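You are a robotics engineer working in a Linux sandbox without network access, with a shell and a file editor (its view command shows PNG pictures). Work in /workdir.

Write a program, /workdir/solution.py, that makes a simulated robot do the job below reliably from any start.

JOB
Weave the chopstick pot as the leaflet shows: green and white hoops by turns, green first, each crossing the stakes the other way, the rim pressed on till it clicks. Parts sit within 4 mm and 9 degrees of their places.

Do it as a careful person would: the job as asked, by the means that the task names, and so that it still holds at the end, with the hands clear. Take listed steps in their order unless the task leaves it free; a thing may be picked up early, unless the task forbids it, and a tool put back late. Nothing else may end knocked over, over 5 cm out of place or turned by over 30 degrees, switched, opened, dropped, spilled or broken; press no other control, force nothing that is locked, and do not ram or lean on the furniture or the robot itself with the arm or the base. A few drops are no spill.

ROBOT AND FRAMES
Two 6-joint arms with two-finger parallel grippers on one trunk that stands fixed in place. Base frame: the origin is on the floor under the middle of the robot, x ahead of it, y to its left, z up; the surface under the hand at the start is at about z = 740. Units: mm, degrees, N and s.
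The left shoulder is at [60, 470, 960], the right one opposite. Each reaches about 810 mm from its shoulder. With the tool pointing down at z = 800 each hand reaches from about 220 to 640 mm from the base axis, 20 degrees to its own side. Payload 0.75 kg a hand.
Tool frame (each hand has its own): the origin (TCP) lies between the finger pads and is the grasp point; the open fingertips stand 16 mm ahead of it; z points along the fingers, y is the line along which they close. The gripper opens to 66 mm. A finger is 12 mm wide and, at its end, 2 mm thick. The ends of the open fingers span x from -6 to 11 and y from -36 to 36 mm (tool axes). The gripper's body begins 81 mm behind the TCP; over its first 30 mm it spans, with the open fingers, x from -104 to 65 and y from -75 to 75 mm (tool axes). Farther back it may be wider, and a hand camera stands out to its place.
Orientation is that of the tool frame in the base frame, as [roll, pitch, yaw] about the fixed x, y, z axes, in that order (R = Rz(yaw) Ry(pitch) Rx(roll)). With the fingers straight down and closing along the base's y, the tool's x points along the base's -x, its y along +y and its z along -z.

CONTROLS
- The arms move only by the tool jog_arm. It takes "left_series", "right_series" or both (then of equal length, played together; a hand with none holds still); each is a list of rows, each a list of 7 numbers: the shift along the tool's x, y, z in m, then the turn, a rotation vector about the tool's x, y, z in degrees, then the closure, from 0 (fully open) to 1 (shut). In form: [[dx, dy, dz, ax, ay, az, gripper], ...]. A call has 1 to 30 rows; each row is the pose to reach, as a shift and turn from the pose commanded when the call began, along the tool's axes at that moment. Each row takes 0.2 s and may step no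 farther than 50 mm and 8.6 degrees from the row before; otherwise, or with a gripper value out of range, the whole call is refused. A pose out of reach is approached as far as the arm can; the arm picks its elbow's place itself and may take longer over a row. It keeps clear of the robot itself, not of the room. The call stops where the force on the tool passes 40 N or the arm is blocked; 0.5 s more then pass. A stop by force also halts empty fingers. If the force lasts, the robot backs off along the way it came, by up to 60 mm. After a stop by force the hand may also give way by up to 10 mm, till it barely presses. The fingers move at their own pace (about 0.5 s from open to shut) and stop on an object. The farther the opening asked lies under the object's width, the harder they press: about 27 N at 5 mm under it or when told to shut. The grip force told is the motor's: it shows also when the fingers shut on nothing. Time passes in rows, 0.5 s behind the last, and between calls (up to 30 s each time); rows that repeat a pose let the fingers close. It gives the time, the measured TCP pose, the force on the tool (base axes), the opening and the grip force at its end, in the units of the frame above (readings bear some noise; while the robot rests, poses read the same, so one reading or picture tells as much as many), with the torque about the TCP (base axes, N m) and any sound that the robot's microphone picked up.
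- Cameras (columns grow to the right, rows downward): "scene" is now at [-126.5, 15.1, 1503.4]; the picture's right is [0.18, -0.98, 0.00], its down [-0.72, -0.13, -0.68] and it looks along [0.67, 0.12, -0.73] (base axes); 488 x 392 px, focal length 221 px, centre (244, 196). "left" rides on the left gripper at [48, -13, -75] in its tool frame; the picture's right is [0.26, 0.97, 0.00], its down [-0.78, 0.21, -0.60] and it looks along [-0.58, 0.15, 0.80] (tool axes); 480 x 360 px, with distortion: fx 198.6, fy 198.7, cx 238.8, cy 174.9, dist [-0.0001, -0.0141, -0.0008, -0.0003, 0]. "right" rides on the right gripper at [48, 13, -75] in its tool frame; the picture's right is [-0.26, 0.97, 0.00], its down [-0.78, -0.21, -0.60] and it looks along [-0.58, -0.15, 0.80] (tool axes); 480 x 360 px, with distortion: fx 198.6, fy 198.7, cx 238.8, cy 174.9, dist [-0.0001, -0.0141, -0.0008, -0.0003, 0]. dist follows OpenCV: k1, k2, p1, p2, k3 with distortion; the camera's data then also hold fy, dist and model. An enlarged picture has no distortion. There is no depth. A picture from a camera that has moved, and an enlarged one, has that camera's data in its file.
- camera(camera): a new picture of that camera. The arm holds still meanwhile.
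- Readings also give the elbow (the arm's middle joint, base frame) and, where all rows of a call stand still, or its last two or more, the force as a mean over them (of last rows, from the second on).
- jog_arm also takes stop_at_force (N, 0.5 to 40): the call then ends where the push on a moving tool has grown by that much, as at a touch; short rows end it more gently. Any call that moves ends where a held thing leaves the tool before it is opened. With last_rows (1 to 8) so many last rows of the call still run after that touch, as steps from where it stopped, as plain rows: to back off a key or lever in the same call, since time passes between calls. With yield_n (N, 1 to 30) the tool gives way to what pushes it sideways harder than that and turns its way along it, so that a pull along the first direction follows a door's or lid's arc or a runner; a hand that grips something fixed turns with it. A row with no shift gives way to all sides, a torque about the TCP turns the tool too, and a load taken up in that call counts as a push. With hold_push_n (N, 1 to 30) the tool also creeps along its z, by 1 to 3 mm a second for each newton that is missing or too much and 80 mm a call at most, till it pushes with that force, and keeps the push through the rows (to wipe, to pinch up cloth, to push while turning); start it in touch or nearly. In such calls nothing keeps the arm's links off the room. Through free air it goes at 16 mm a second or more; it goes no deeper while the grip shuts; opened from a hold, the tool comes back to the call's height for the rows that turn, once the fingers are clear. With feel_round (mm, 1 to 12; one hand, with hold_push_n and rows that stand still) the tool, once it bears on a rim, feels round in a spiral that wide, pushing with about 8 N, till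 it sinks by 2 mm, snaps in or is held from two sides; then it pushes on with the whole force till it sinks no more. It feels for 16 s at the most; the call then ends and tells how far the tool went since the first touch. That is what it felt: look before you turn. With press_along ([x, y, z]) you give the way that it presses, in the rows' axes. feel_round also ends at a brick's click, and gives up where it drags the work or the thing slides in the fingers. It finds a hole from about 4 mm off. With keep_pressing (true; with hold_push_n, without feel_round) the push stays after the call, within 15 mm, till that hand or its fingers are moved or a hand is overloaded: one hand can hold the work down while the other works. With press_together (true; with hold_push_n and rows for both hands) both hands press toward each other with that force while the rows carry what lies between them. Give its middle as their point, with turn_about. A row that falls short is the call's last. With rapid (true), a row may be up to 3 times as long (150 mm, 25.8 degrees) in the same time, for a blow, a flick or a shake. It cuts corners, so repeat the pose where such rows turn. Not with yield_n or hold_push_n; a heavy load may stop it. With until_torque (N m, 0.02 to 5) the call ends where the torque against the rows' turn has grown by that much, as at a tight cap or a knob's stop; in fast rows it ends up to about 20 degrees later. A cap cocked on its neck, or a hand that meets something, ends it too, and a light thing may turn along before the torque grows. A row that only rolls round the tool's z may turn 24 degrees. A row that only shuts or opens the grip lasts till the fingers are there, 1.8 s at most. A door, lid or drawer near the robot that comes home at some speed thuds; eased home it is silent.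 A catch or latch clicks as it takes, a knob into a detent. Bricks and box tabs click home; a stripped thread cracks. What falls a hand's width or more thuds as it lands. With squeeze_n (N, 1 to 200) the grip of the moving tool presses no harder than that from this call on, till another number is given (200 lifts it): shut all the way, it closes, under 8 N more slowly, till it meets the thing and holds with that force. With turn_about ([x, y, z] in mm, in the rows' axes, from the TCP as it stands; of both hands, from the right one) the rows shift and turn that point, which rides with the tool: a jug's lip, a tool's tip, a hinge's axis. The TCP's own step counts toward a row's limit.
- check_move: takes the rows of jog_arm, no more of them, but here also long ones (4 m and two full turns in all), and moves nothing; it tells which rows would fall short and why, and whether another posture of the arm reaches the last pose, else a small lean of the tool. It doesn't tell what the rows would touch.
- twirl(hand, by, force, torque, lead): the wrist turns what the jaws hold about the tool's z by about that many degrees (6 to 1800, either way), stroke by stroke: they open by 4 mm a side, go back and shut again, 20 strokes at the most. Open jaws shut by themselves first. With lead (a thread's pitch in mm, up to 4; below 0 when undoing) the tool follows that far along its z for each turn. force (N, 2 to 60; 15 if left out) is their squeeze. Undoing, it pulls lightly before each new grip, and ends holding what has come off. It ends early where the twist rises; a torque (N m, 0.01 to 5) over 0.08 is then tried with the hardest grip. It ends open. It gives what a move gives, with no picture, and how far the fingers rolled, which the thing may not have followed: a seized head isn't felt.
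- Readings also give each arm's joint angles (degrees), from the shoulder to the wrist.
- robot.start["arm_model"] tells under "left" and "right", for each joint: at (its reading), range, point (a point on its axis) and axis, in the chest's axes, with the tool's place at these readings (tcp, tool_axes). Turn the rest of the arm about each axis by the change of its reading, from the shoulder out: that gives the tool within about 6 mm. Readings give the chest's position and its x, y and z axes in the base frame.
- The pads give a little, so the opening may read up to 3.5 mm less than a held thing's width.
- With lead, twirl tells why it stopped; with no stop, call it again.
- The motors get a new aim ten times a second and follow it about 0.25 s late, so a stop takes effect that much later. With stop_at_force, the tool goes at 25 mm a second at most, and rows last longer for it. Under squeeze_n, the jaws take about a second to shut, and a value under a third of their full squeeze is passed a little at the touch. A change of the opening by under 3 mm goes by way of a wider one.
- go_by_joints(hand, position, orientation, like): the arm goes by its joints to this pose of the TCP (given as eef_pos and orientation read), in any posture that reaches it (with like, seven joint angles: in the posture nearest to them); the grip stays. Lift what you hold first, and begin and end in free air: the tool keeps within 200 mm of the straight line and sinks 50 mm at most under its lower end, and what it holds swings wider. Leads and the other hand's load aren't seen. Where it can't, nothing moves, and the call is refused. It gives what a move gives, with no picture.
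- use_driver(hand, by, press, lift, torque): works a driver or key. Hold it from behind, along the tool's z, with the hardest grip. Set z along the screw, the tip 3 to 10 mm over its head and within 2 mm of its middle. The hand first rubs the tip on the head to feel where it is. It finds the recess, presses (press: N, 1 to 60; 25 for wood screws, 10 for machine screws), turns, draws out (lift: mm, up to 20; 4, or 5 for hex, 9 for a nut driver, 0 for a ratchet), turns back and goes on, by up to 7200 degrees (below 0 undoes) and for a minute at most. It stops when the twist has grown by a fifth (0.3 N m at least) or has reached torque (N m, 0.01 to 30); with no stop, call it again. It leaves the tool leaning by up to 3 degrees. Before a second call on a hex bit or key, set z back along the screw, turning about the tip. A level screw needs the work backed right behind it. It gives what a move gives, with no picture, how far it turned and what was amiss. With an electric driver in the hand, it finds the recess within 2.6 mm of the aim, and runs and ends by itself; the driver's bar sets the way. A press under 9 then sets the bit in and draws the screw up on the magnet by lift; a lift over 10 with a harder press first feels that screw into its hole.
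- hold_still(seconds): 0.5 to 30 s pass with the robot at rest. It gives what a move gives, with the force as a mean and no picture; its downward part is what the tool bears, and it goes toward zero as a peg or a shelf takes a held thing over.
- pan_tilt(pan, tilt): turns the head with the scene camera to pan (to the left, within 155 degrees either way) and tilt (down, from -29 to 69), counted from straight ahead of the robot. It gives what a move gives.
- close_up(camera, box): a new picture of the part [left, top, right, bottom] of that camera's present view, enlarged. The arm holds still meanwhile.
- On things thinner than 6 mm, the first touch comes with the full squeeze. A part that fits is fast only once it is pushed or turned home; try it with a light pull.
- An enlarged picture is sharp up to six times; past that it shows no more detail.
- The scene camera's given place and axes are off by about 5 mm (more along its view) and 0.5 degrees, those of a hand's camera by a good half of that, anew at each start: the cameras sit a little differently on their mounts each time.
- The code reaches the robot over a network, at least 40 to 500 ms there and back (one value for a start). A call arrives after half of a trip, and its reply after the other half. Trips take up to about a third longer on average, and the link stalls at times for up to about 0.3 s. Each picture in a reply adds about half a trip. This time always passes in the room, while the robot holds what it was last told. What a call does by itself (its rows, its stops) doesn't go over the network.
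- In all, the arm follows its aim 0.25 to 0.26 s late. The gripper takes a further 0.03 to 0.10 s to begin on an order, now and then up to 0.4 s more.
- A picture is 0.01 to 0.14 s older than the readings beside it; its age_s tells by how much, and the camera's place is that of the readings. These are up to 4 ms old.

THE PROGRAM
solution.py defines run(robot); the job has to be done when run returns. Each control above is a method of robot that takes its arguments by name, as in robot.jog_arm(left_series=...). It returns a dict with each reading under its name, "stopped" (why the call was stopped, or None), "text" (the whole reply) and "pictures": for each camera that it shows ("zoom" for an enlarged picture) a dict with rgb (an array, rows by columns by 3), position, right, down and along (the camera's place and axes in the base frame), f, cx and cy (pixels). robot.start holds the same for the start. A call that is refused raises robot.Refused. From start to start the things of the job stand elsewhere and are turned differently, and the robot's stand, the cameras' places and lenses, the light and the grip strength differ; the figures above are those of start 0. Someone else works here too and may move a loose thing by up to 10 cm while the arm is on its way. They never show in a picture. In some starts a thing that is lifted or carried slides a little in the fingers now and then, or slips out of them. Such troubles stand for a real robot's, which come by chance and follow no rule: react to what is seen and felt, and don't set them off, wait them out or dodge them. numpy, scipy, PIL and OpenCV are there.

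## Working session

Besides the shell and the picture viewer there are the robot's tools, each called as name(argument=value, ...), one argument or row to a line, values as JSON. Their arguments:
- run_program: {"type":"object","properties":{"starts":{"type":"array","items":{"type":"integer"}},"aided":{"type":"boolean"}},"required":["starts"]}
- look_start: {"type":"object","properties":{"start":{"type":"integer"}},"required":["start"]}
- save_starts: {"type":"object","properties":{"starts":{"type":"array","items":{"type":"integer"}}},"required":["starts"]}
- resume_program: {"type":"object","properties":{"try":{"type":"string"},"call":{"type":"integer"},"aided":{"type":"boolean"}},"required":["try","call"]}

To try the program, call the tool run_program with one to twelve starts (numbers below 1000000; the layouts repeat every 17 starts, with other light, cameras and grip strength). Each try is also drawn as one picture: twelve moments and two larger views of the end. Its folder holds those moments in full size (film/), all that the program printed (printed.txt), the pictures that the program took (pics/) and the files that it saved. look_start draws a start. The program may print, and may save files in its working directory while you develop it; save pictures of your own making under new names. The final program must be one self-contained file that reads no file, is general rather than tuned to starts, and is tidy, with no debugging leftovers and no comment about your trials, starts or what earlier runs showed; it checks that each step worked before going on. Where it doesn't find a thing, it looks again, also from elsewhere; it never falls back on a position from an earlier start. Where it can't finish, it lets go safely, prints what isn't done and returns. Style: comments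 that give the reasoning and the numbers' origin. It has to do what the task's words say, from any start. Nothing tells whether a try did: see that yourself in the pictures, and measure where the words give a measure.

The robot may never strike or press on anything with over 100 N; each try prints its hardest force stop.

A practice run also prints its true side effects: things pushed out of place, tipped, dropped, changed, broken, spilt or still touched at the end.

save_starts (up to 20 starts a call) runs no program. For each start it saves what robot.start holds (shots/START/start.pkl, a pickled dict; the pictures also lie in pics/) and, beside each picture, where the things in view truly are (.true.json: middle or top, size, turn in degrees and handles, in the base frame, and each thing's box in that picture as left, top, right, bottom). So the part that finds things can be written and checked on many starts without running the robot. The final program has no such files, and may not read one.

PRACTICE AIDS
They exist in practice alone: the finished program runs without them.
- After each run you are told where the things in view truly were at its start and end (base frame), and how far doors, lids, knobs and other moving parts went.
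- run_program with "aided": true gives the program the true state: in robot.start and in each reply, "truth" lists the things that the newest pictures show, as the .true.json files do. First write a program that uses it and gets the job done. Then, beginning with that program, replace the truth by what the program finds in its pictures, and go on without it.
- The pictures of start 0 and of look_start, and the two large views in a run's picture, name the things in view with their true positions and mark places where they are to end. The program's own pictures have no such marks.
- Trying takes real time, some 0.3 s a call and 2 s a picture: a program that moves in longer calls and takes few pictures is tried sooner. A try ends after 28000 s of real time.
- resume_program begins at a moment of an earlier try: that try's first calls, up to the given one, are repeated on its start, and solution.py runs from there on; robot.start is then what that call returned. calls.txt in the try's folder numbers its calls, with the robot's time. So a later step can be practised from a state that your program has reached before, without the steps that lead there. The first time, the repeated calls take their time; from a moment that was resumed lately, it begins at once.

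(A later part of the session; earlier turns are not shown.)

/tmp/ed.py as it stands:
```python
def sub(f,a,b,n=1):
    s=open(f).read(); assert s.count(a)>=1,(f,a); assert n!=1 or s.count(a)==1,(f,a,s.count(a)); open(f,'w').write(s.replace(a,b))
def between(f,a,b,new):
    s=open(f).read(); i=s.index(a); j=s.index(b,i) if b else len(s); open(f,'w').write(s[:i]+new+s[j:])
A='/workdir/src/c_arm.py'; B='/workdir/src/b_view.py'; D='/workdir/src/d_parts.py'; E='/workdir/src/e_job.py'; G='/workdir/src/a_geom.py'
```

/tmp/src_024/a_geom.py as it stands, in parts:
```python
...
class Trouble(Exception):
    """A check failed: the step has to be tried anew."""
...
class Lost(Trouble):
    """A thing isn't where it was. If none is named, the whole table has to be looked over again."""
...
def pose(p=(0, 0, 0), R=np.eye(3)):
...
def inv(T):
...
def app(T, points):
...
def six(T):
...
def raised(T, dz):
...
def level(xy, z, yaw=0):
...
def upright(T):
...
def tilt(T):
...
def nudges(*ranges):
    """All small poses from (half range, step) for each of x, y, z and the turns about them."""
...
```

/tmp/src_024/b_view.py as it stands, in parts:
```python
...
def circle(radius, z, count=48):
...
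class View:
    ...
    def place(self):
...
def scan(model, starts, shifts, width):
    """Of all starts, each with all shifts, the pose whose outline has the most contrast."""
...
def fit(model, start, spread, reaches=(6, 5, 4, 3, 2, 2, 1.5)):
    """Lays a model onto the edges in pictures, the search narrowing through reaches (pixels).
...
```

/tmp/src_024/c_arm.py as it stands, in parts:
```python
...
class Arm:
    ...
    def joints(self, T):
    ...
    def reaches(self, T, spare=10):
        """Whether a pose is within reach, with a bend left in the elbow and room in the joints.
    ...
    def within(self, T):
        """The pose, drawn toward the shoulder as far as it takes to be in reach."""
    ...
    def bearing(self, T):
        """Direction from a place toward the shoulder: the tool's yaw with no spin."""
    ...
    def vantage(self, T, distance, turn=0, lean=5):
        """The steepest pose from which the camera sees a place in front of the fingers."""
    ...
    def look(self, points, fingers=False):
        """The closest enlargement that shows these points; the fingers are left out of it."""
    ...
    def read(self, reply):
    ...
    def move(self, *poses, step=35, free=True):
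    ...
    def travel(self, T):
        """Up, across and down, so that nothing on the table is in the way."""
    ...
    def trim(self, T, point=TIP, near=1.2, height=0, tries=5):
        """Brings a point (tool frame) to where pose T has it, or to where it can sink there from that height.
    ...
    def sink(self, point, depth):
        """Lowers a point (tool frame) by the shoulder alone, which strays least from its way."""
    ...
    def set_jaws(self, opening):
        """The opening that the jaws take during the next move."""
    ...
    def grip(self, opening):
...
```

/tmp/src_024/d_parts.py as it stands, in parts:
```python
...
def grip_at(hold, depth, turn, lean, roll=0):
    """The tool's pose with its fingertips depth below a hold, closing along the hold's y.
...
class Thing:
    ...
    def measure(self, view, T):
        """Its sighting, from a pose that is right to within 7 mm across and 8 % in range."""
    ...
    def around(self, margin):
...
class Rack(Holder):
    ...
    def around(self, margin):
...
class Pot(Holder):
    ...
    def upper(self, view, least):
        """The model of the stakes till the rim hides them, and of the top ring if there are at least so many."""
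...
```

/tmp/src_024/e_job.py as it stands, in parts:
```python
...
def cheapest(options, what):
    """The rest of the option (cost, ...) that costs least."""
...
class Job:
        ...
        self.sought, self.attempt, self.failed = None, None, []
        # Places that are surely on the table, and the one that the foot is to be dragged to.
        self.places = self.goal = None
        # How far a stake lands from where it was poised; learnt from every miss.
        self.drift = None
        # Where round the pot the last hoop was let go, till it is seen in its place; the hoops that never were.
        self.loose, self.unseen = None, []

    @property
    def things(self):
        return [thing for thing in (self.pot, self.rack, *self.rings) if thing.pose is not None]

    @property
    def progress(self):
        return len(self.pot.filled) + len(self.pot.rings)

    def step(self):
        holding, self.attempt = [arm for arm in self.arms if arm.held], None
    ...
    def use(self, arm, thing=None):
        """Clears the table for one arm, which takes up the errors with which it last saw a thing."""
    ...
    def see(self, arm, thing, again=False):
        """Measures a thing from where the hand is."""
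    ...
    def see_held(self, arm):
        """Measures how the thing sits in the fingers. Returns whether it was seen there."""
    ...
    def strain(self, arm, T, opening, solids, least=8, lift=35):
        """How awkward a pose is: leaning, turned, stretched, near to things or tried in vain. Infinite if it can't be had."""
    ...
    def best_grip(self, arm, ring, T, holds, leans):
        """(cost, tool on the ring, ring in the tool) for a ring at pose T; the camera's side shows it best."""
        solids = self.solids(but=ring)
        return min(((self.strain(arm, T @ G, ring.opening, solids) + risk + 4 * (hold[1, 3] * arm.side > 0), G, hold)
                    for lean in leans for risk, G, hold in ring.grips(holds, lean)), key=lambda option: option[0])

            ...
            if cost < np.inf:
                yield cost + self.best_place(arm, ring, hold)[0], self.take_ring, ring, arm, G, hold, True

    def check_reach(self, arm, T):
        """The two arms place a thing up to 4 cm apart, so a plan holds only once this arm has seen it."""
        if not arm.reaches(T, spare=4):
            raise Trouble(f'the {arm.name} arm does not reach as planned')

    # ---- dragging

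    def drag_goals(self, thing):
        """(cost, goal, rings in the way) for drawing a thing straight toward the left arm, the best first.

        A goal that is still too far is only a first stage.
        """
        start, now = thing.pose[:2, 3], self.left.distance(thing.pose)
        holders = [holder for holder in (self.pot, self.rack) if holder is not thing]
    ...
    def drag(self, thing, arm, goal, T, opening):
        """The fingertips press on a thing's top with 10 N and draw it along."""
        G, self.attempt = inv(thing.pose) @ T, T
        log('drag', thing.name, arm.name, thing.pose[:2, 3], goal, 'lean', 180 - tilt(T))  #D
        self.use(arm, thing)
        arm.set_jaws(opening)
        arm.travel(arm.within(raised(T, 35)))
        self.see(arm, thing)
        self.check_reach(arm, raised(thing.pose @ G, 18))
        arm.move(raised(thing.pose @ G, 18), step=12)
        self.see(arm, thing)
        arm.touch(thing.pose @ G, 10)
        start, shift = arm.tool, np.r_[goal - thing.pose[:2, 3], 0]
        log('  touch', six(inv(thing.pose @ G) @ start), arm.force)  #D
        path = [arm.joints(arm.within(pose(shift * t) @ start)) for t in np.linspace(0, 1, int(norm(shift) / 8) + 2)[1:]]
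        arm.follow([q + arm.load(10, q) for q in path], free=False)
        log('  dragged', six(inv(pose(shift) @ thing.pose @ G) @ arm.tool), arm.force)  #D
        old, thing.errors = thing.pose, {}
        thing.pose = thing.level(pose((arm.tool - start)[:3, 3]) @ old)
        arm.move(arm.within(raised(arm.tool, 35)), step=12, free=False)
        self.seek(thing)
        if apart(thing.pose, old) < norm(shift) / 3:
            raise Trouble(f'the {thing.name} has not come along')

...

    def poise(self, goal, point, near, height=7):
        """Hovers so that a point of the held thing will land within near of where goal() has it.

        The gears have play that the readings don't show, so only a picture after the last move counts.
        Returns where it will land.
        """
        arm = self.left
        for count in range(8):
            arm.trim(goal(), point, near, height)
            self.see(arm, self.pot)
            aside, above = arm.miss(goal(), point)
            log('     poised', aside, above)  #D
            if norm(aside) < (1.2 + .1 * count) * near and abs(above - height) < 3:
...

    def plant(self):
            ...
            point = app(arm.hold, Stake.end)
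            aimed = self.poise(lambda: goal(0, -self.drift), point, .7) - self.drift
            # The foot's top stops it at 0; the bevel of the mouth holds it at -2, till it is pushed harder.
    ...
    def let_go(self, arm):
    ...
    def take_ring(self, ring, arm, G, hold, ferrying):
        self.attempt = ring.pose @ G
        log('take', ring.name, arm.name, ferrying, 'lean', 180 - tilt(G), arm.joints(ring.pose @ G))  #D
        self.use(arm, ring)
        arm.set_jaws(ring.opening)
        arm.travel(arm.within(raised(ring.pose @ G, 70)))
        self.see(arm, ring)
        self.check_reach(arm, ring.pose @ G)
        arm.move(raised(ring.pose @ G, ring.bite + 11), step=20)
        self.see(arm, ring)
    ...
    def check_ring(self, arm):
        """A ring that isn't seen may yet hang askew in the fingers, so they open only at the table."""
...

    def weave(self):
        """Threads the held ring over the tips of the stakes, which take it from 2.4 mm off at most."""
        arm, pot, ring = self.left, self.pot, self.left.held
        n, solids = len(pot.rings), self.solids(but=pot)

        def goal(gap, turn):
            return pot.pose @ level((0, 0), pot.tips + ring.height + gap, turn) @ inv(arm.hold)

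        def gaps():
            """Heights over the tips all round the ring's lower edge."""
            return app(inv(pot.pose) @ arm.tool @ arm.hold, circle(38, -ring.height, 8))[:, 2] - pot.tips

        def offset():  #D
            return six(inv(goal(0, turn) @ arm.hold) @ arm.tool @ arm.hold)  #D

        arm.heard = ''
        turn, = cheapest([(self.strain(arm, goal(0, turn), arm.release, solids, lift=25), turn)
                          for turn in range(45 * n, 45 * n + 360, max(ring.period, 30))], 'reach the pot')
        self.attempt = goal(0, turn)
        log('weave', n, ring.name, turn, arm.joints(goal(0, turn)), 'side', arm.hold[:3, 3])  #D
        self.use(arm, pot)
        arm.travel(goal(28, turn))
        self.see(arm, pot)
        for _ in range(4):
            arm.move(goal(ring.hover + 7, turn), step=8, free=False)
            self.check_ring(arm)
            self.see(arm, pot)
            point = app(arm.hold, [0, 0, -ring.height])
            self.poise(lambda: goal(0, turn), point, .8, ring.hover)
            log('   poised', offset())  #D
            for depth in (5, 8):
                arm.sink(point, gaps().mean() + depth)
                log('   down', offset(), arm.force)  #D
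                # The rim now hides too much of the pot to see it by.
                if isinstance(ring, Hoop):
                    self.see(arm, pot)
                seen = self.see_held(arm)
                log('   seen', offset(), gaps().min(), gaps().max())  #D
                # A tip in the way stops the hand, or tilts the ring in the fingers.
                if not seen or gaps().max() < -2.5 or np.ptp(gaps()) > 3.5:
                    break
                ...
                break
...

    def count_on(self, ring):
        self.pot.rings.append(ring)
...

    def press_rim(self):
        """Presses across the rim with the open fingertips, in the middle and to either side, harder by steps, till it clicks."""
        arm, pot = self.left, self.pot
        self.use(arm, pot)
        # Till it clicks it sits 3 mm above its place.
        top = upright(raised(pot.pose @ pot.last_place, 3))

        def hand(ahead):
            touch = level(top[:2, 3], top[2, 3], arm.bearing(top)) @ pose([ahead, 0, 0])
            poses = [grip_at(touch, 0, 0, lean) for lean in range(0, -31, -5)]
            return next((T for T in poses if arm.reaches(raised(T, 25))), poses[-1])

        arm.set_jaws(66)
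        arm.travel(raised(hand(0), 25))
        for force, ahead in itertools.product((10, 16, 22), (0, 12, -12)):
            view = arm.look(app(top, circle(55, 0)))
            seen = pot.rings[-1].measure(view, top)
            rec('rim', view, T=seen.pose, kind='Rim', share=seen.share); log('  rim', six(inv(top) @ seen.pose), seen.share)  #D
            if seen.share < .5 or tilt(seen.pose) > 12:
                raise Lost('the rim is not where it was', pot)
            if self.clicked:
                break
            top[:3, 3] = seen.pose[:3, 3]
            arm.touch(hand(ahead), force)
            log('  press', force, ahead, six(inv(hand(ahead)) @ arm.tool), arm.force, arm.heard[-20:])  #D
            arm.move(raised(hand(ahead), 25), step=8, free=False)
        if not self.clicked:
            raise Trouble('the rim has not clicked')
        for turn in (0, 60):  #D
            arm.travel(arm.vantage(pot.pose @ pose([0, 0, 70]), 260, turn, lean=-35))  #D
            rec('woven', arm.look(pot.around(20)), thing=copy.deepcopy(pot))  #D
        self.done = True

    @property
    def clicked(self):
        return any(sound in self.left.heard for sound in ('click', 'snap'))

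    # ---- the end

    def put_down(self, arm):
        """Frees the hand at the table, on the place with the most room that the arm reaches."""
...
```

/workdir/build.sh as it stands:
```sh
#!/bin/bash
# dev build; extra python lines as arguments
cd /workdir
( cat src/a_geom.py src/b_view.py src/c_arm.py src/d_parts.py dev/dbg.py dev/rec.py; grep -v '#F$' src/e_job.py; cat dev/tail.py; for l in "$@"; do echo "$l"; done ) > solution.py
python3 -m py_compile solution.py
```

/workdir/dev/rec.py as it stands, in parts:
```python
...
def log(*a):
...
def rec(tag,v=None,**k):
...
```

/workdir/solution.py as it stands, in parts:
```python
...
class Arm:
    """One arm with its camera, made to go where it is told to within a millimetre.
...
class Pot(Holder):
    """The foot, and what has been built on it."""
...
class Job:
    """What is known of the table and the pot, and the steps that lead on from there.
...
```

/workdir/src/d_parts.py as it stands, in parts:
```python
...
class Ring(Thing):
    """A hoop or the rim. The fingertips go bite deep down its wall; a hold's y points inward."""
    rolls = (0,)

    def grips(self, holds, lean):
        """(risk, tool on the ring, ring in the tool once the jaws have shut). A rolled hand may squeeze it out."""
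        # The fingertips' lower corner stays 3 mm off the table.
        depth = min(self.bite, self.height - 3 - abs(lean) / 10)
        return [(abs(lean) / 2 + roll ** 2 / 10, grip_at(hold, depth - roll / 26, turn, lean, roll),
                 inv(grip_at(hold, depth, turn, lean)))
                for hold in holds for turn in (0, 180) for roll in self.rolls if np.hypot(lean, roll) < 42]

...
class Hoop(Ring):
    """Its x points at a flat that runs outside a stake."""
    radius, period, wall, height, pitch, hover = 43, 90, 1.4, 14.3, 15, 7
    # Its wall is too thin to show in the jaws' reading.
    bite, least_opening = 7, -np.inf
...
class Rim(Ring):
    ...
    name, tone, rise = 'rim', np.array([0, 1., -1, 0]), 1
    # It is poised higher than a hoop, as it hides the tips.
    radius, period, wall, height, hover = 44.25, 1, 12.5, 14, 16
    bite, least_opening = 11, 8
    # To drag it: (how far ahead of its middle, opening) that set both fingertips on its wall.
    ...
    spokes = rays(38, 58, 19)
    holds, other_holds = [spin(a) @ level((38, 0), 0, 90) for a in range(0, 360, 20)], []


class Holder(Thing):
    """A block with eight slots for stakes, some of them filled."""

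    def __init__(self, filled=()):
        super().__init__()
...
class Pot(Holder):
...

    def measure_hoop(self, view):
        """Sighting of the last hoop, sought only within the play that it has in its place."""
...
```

```bash
cd /workdir; cat > /tmp/e1.py <<'EOF'
exec(open('/tmp/ed.py').read())
# --- which side of the fingers a ring hangs on; leaning grips on the rim
sub(E,'''for a ring at pose T; the camera's side shows it best."""''','''for a ring at pose T."""''')
sub(E,"+ risk + 4 * (hold[1, 3] * arm.side > 0), G, hold)","+ risk + 4 * (hold[1, 3] * arm.side * ring.side < 0), G, hold)")
sub(D,'''    """A hoop or the rim. The fingertips go bite deep down its wall; a hold's y points inward."""
    rolls = (0,)
''','''    """A hoop or the rim. The fingertips go bite deep down its wall; a hold's y points inward.

    side: whether it best hangs on the camera's side of the fingers (-1) or on the other (1).
    """
    rolls = (0,)

    def risk(self, lean, roll):
        """A rolled hand may squeeze it out."""
        return abs(lean) / 2 + roll ** 2 / 10
''')
sub(D,'''once the jaws have shut). A rolled hand may squeeze it out."""''','''once the jaws have shut)."""''')
sub(D,"return [(abs(lean) / 2 + roll ** 2 / 10, grip_at(","return [(self.risk(lean, roll), grip_at(")
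sub(D,'''    radius, period, wall, height, pitch, hover = 43, 90, 1.4, 14.3, 15, 7
''','''    radius, period, wall, height, pitch = 43, 90, 1.4, 14.3, 15
    # Its thin wall shows best right under the camera, and the stakes are seen through it.
    side, hover = -1, 7
''')
sub(D,'''    # It is poised higher than a hoop, as it hides the tips.
    radius, period, wall, height, hover = 44.25, 1, 12.5, 14, 16
''','''    radius, period, wall, height = 44.25, 1, 12.5, 14
    # It hides the tips, so it is held away from the camera and poised higher than a hoop.
    side, hover = 1, 16
''')
sub(D,'''for a in range(0, 360, 20)], []

''','''for a in range(0, 360, 20)], []

    def risk(self, lean, roll):
        """Leaning by over 15 degrees, the fingers get little more than its bevel."""
        return super().risk(lean, roll) + 6 * max(0, abs(lean) - 15)

''')
sub(D,'''    def measure_hoop(self, view):''','''    def measure_past_rim(self, view, T):
        """A held rim leaves two or three tips and an arc of the foot in view. They tell x and y, and no more."""
        model = super().model(view, T) + self.upper(view, 9)
        rough = scan(model, [T], nudges((1.5, .75), (1.5, .75)), .7)
        seen = fit(model, rough, (3, 3, .05, .02, .02, .03), (5, 4, 3, 2))
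        rec('see', view, T=seen.pose, T0=T, thing=copy.deepcopy(self), share=seen.share); log('    past', six(inv(T) @ seen.pose), round(seen.share, 2))  #D
        return seen

    def measure_hoop(self, view):''')
# --- planning anew is no trouble
between(E,"    def check_reach(self, arm, T):","    # ---- dragging",'''    def approach(self, arm, thing, G, opening, height):
        """Looks at a thing from that high over the grip G. Returns whether the grip is still in reach.

        The two arms place a thing up to 4 cm apart, so a plan holds only once this arm has seen it.
        """
        self.attempt = thing.pose @ G
        self.use(arm, thing)
        arm.set_jaws(opening)
        arm.travel(arm.within(raised(self.attempt, height)))
        self.see(arm, thing)
        return arm.reaches(thing.pose @ G, spare=4)

''')
sub(E,'''        G, self.attempt = inv(thing.pose) @ T, T
''','''        G = inv(thing.pose) @ T
''')
sub(E,'''        self.use(arm, thing)
        arm.set_jaws(opening)
        arm.travel(arm.within(raised(T, 35)))
        self.see(arm, thing)
        self.check_reach(arm, raised(thing.pose @ G, 18))
''','''        if not self.approach(arm, thing, G, opening, 35):
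            return
''')
sub(E,'''        self.attempt = ring.pose @ G
        log('take',''','''        log('take',''')
sub(E,'''        self.use(arm, ring)
        arm.set_jaws(ring.opening)
        arm.travel(arm.within(raised(ring.pose @ G, 70)))
        self.see(arm, ring)
        self.check_reach(arm, ring.pose @ G)
''','''        if not self.approach(arm, ring, G, ring.opening, 70):
            return
''')
# --- poise with its own way of looking
sub(E,"def poise(self, goal, point, near, height=7):","def poise(self, goal, point, near, height, see_pot):")
sub(E,'''            self.see(arm, self.pot)
            aside, above''','''            see_pot()
            aside, above''')
sub(E,"self.poise(lambda: goal(0, -self.drift), point, .7) - self.drift","self.poise(lambda: goal(0, -self.drift), point, .7, 7, lambda: self.see(arm, pot)) - self.drift")
between(E,"    def weave(self):","    def count_on(self, ring):",'''    def weave(self):
        """Threads the held ring over the tips of the stakes, which take it from 2.4 mm off at most."""
        arm, pot, ring = self.left, self.pot, self.left.held
        n, solids = len(pot.rings), self.solids(but=pot)

        def goal(gap, turn):
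            return pot.pose @ level((0, 0), pot.tips + ring.height + gap, turn) @ inv(arm.hold)

        def gaps():
            """Heights over the tips all round the ring's lower edge."""
            return app(inv(pot.pose) @ arm.tool @ arm.hold, circle(38, -ring.height, 8))[:, 2] - pot.tips

        def see_pot():
            if isinstance(ring, Hoop):
                self.see(arm, pot)
            else:
                pot.pose = pot.measure_past_rim(self.look(arm, pot.around(10)), in_full).pose

        def offset():  #D
            return six(inv(goal(0, turn) @ arm.hold) @ arm.tool @ arm.hold)  #D

        arm.heard = ''
        turn, = cheapest([(self.strain(arm, goal(0, turn), arm.release, solids, lift=25), turn)
                          for turn in range(45 * n, 45 * n + 360, max(ring.period, 30))], 'reach the pot')
        self.attempt = goal(0, turn)
        log('weave', n, ring.name, turn, arm.joints(goal(0, turn)), 'side', arm.hold[:3, 3])  #D
        self.use(arm, pot)
        for _ in range(4):
            # To see the pot in full, the rim is held 85 mm to its side.
            aside = pose([0, 85 * np.sign(arm.hold[1, 3]) * isinstance(ring, Rim), 0])
            arm.travel(arm.within(goal(ring.hover + 21, turn) @ aside))
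            self.see(arm, pot)
            in_full = pot.pose
            arm.move(goal(ring.hover + 7, turn), step=8 if isinstance(ring, Hoop) else 15, free=False)
            self.check_ring(arm)
            see_pot()
            point = app(arm.hold, [0, 0, -ring.height])
            self.poise(lambda: goal(0, turn), point, .8, ring.hover, see_pot)
            log('   poised', offset())  #D
            for depth in (5, 8):
                arm.sink(point, gaps().mean() + depth)
                log('   down', offset(), arm.force)  #D
                if isinstance(ring, Hoop):
                    see_pot()
                seen = self.see_held(arm)
                log('   seen', offset(), gaps().min(), gaps().max())  #D
                # A tip in the way stops the hand, or tilts the ring in the fingers.
                if not seen or gaps().max() < -2.5 or np.ptp(gaps()) > 3.5:
                    break
            if seen and gaps().max() < -2.5 and np.ptp(gaps()) < 4.5:
                break
            arm.move(goal(ring.hover + 7, turn), step=8, free=False)
        else:
            raise Trouble(f'the {ring.name} does not go over the stakes')
        if isinstance(ring, Hoop):
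            arm.sink(point, max(3, gaps().mean() + 12))
        log('   deep', offset(), arm.force)  #D
        self.count_on(ring)
        self.let_go(arm)

''')
between(E,"    def press_rim(self):","    @property\n    def clicked",'''    def press_rim(self):
        """Presses across the rim with the open fingertips, in the middle and to either side, harder by steps, till it clicks."""
        arm, pot = self.left, self.pot
        self.use(arm, pot)
        # Till it clicks it sits 3 mm above its place.
        top = upright(raised(pot.pose @ pot.last_place, 3))

        def hand(ahead):
            touch = level(top[:2, 3], top[2, 3], arm.bearing(top)) @ pose([ahead, 0, 0])
            poses = [grip_at(touch, 0, 0, lean) for lean in range(0, -31, -5)]
            return next((T for T in poses if arm.reaches(raised(T, 25))), poses[-1])

        arm.set_jaws(66)
        arm.travel(raised(hand(0), 25))
        top = self.see_rim(top)
        for force, ahead in itertools.product((10, 16, 22), (0, 12, -12)):
            if self.clicked:
                break
            arm.touch(hand(ahead), force)
            log('  press', force, ahead, six(inv(hand(ahead)) @ arm.tool), arm.force, arm.heard[-20:])  #D
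            arm.move(raised(hand(ahead), 25), step=8, free=False)
            top = self.see_rim(top)
        if not self.clicked:
            self.lift_rim(top)
            self.ferrying = False
            return
        for turn in (0, 60):  #D
            arm.travel(arm.vantage(pot.pose @ pose([0, 0, 70]), 260, turn, lean=-35))  #D
            rec('woven', arm.look(pot.around(20)), thing=copy.deepcopy(pot))  #D
        self.done = True

    def see_rim(self, top):
        view = self.left.look(app(top, circle(55, 0)))
        seen = self.pot.rings[-1].measure(view, upright(top))
        rec('rim', view, T=seen.pose, kind='Rim', share=seen.share); log('  rim', six(inv(upright(top)) @ seen.pose), seen.share)  #D
        if seen.share < .5 or tilt(seen.pose) > 12:
            raise Lost('the rim is not where it was', self.pot)
        return seen.pose

    def lift_rim(self, top):
        """A rim that won't click has a tip beside its groove, and has to be set on anew.

        The fingertips go only 6 mm down its wall, so that they can't catch that tip.
        """
        arm, rim, solids = self.left, self.pot.rings[-1], self.solids(but=self.pot)
        grips = [grip_at(hold, 6, 0, lean) for hold in rim.holds for lean in (0, -8, -15)]
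        G, = cheapest([(self.strain(arm, top @ G, rim.opening, solids), G) for G in grips], 'grip the rim')
        log('lift rim', arm.joints(top @ G), inv(G)[:3, 3])  #D
        arm.set_jaws(rim.opening)
        arm.travel(raised(top @ G, 25))
        T = self.see_rim(top) @ G
        arm.trim(raised(T, 14))
        arm.move(T, step=5, free=False)
        log('  at', six(inv(arm.tool) @ T))  #D
        arm.grip(0)
        arm.held, arm.hold, arm.release = self.pot.rings.pop(), inv(G), rim.wall + 8
        arm.move(raised(T, 35), step=8, free=False)
        self.check_ring(arm)

''')
EOF
python3 /tmp/e1.py && ./build.sh && python3 dev/undef.py; grep -n "\-\-\- step" runs/024_start27/log.txt | awk '$2>=760 && $2<=890' ; grep -n "\-\-\- step" runs/024_start18/log.txt | awk '$2>=820 && $2<=890';  grep -n "\-\-\- step" runs/024_start19/log.txt | awk '$2>=800 && $2<=820'; cat dev/undef.py
```

```text
unused local flats in hoop_ring
unused local off in search
unused local T in gaps
unused local sight in vantage
unused local rise in lane
unused local change in sink
unused local T in guesses
unused local depth in grips
unused local T in guesses
unused local h in tile
unused local w in tile
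unused local rims in study
unused local have in missing
unused local hull in chart
unused local path in drag_goals
unused local start in plan_drag
unused local goal in plan_drag
unused local blockers in plan_drag
unused local shifts in plan_drag
unused local solids in best_stake
unused local solids in weave
unused local touch in hand
unused local solids in lift_rim
unused def draw
unused def save
unknown attr arm __dict__ 1116
unknown attr arm __dict__ 1116
unknown attr arm __dict__ 1116
unknown attr job __dict__ 1118
710: 766  1540 --- step
720: 778  1563 --- step
781: 827  1656 --- step
816: 888  1760 --- step
818: 890  1764 --- step
780: 825  1791 --- step
789: 835  1808 --- step
776: 809  1900 --- step
import ast,builtins,sys
src=open(sys.argv[1] if len(sys.argv)>1 else 'solution.py').read(); tree=ast.parse(src)
import symtable
top=symtable.symtable(src,'s','exec'); defined={s.get_name() for s in top.get_symbols() if s.is_assigned() or s.is_imported() or s.is_namespace()}|set(dir(builtins))
used=set()
def walk(t):
    for s in t.get_symbols():
        if s.is_global() and s.is_referenced():
            used.add(s.get_name())
            if s.get_name() not in defined: print('undefined',s.get_name(),'in',t.get_name())
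        if t is not top and t.get_type()=='function' and s.is_local() and not s.is_referenced() and not s.is_parameter() and s.get_name()!='_' and not any(s.get_name() in c.get_identifiers() for c in t.get_children()): print('unused local',s.get_name(),'in',t.get_name())
    for c in t.get_children(): walk(c)
walk(top)
attrs={n.attr for n in ast.walk(tree) if isinstance(n,ast.Attribute) and isinstance(n.ctx,ast.Load)}
names={n.id for n in ast.walk(tree) if isinstance(n,ast.Name) and isinstance(n.ctx,ast.Load)}
for n in ast.walk(tree):
    if isinstance(n,(ast.FunctionDef,ast.ClassDef)) and n.name not in attrs|names and not n.name.startswith('__'): print('unused def',n.name)
stored={n.attr for n in ast.walk(tree) if isinstance(n,ast.Attribute) and isinstance(n.ctx,ast.Store)}|{n.name for n in ast.walk(tree) if isinstance(n,ast.FunctionDef)}|{n.id for n in ast.walk(tree) if isinstance(n,ast.Name) and isinstance(n.ctx,ast.Store)}
for n in ast.walk(tree):
    if isinstance(n,ast.Attribute) and isinstance(n.value,ast.Name) and n.value.id in ('self','arm','pot','job','rack','ring','thing') and n.attr not in stored: print('unknown attr',n.value.id,n.attr,n.lineno)grep: warning: stray \ before -
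grep: warning: stray \ before -
grep: warning: stray \ before -
grep: warning: stray \ before -
grep: warning: stray \ before -
grep: warning: stray \ before -
```

```bash
cd /workdir; cat > /tmp/e2.py <<'EOF'
exec(open('/tmp/ed.py').read())
sub(E,'''            self.ferrying = False
            return
        for turn in (0, 60):  #D''','''            raise Trouble('the rim has not clicked')
        for turn in (0, 60):  #D''')
sub(E,"        arm.held, arm.hold, arm.release = self.pot.rings.pop(), inv(G), rim.wall + 8\n","        arm.held, arm.hold, arm.release, self.ferrying = self.pot.rings.pop(), inv(G), rim.wall + 8, False\n")
EOF
python3 /tmp/e2.py && ./build.sh "RESUME=[('024_start27',827),('024_start18',835),('024_start19',809)]"
```

```text
(no output)
```

resume_program(
  try="024_start27",
  call=827,
  aided=true,
)

```text
start 27: the program ran to its end; ended at 2222 s after 309 calls; force stops 0; side effects: none; picture: runs/025_start27/film.png
truly, at the start (base frame, mm): wooden pot foot middle [509.0, 175.0, 753.0], turned 104.0 degrees; bamboo stake middle [364.0, 235.0, 821.0], turned -108.0 degrees; bamboo stake middle [357.0, 212.0, 821.0], turned -108.0 degrees; bamboo stake middle [347.0, 182.0, 821.0], turned -108.0 degrees; bamboo stake middle [339.0, 158.0, 821.0], turned -108.0 degrees; bamboo stake middle [329.0, 129.0, 821.0], turned -108.0 degrees; bamboo stake middle [322.0, 105.0, 821.0], turned -108.0 degrees; bamboo stake middle [313.0, 79.0, 821.0], turned -108.0 degrees; bamboo stake middle [303.0, 49.0, 821.0], turned -108.0 degrees; strap hoop middle [274.0, 349.0, 747.0], turned -52.0 degrees; strap hoop middle [308.0, -131.0, 747.0], turned -96.0 degrees; strap hoop middle [311.0, 475.0, 747.0], turned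 88.0 degrees; strap hoop middle [305.0, -277.0, 747.0], turned 119.0 degrees; strap hoop middle [460.0, 355.0, 747.0], turned -120.0 degrees; strap hoop middle [439.0, -70.0, 747.0], turned 0.0 degrees; strap hoop middle [498.0, 488.0, 747.0], turned -144.0 degrees
truly, at the end (base frame, mm): wooden pot foot middle [479.0, 189.0, 753.0], turned 103.0 degrees; bamboo stake middle [511.0, 169.0, 819.0], turned 148.0 degrees; bamboo stake middle [488.0, 151.0, 819.0], turned -77.0 degrees; bamboo stake middle [340.0, 175.0, 821.0], turned -109.0 degrees; bamboo stake middle [514.0, 116.0, 741.0], turned 68.0 degrees; bamboo stake middle [563.0, 189.0, 741.0], turned -119.0 degrees; bamboo stake middle [432.0, 107.0, 741.0], turned 27.0 degrees; bamboo stake middle [393.0, 290.0, 741.0], turned -158.0 degrees; bamboo stake middle [373.0, 254.0, 743.0], turned 22.0 degrees; strap hoop middle [456.0, 346.0, 747.0], turned 140.0 degrees; strap hoop middle [452.0, 260.0, 767.0], turned 152.0 degrees; strap hoop middle [467.0, 192.0, 811.0], turned 103.0 degrees; strap hoop middle [459.0, 227.0, 799.0], turned 72.0 degrees; strap hoop middle [453.0, 251.0, 785.0], turned -172.0 degrees; strap hoop middle [470.0, 186.0, 789.0], turned -29.0 degrees; strap hoop middle [467.0, 197.0, 773.0], turned -165.0 degrees
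Trying again: the rim is not where it was.
Trying again: found no foot.
Trying again: found no rim.
Trying again: found no rim.
Trying again: found no rim.
Trying again: found no rim.
Trying again: found no rim.
Trying again: found no rim.
Trying again: found no rim.
Not done: 0 stakes and 0 hoops are missing, and the rim is not pressed on.
calls 1136 time 2221.9
```

```bash
cd /workdir; grep -v "trim" runs/025_start27/log.txt | cut -c1-190 | head -60; python3 dev/show.py 025_start27 't in ("rim","held","see","seek") and c<900' 4 1
```

```text
 827     0 resumed ('024_start27', 827)
 827     0 --- step
 829  1656   rim [-1.4   3.92 -2.18 -1.06 -0.07  0.  ] 0.15
 829  1656 TROUBLE the rim is not where it was
 829  1656 --- step
 831  1659 rise left [ 0.    0.22  1.    0.   -0.42  0.02]
 831  1659 --- step
 837  1672 TROUBLE found no foot
 837  1672 --- step
 839  1675 rise left [ 0.03  0.26  0.77 -0.04 -0.24  0.04]
 839  1675 --- step
 841  1678     see left foot [468.   223.41 763.78  -1.43  -1.63  26.33] moved [ 3.4  15.4  -9.92  0.22 -0.7   6.63] 0.49 [-0.17 -1.56  1.23  1.51 -0.91  0.98]
 841  1678 --- step
 881  1756 TROUBLE found no rim
 881  1756 --- step
 883  1759 rise left [ 0.01  0.12  0.75  0.02 -0.17  0.01]
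 883  1759 --- step
 923  1833 TROUBLE found no rim
 923  1833 --- step
 925  1835 rise left [-0.02  0.13  0.97  0.02 -0.3  -0.01]
 925  1835 --- step
 965  1910 TROUBLE found no rim
 965  1910 --- step
 967  1912 rise left [ 0.01  0.21  0.69  0.02 -0.2   0.02]
 967  1912 --- step
1007  1987 TROUBLE found no rim
1007  1987 --- step
1009  1989 rise left [-0.04  0.11  0.77  0.01 -0.19 -0.03]
1009  1989 --- step
1049  2063 TROUBLE found no rim
1049  2063 --- step
1051  2066 rise left [ 0.01  0.16  0.73  0.01 -0.19  0.02]
1051  2066 --- step
1091  2140 TROUBLE found no rim
1091  2140 --- step
1093  2143 rise left [ 0.04  0.13  0.81  0.02 -0.24  0.05]
1093  2143 --- step
1133  2217 TROUBLE found no rim
1135  2219 rise left [ 0.01  0.14  0.77  0.01 -0.31  0.02]
5
```

View /tmp/m.png

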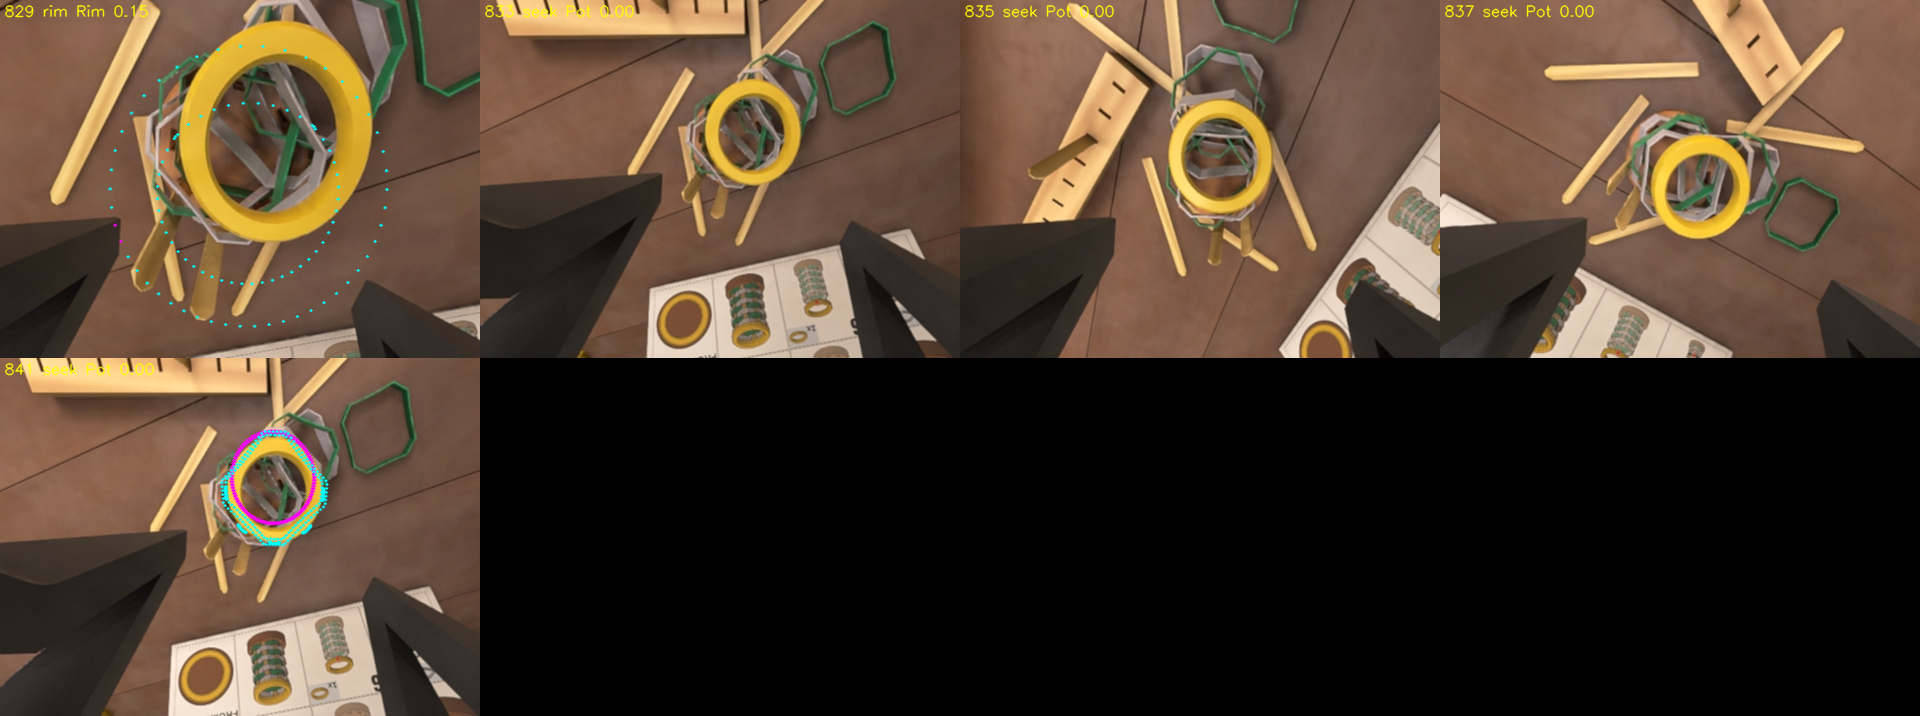

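```bash
cd /workdir; cat > dev/hooks.py <<'EOF'
_weave,_past,_press,_confirm,_touch=Job.weave,Pot.measure_past_rim,Job.press_rim,Job.confirm,Arm.touch
H=dict(off=False,first=True,skip=False,tamped=set())
def weave(self):
    if isinstance(self.left.held,Rim) and H['first']:
        H['first']=False
        H['off']=int(abs(self.left.robot.start['left_eef_pos'][0])*10)%3>0; H['skip']=not H['off']; log('HOOK',H)
    try: _weave(self)
    finally: H['off']=False
def past(self,view,T):
    seen=_past(self,view,T)
    return seen._replace(pose=pose([-4.,4.5,0])@seen.pose) if H['off'] else seen
def press(self):
    if H['skip']: Arm.touch=lambda *a:None
    try: _press(self)
    finally: Arm.touch=_touch; H['skip']=False
def confirm(self,measure,least):
    n=len(self.pot.rings)
    if n in (1,7,8) and n not in H['tamped']:
        H['tamped'].add(n); self.see(self.left,self.pot); log('HOOK tamp'); return False
    return _confirm(self,measure,least)
Job.weave,Pot.measure_past_rim,Job.press_rim,Job.confirm=weave,past,press,confirm
EOF
./build.sh "$(cat dev/hooks.py)"; tail -3 solution.py; rm -rf /tmp/src_026; cp -r src /tmp/src_026; python3 dev/plan_test.py "(3,15)" 2>&1 | tail -8
```

```text
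        H['tamped'].add(n); self.see(self.left,self.pot); log('HOOK tamp'); return False
    return _confirm(self,measure,least)
Job.weave,Pot.measure_past_rim,Job.press_rim,Job.confirm=weave,past,press,confirm
3 pot481 7 6 0 5 1 4 2 3 [g] [w] [g] [w8/8] [g] wR>537 [w] [g] wR>537 [w] [r15/15] 33s
15 pot482 3 4 2 5 1 6 0 7 [g] [w] [g] [w0/10] [g] wR>531 [w] [g15/15] wR>531 [w8/13] rR12/12>539 [r] 29s
```

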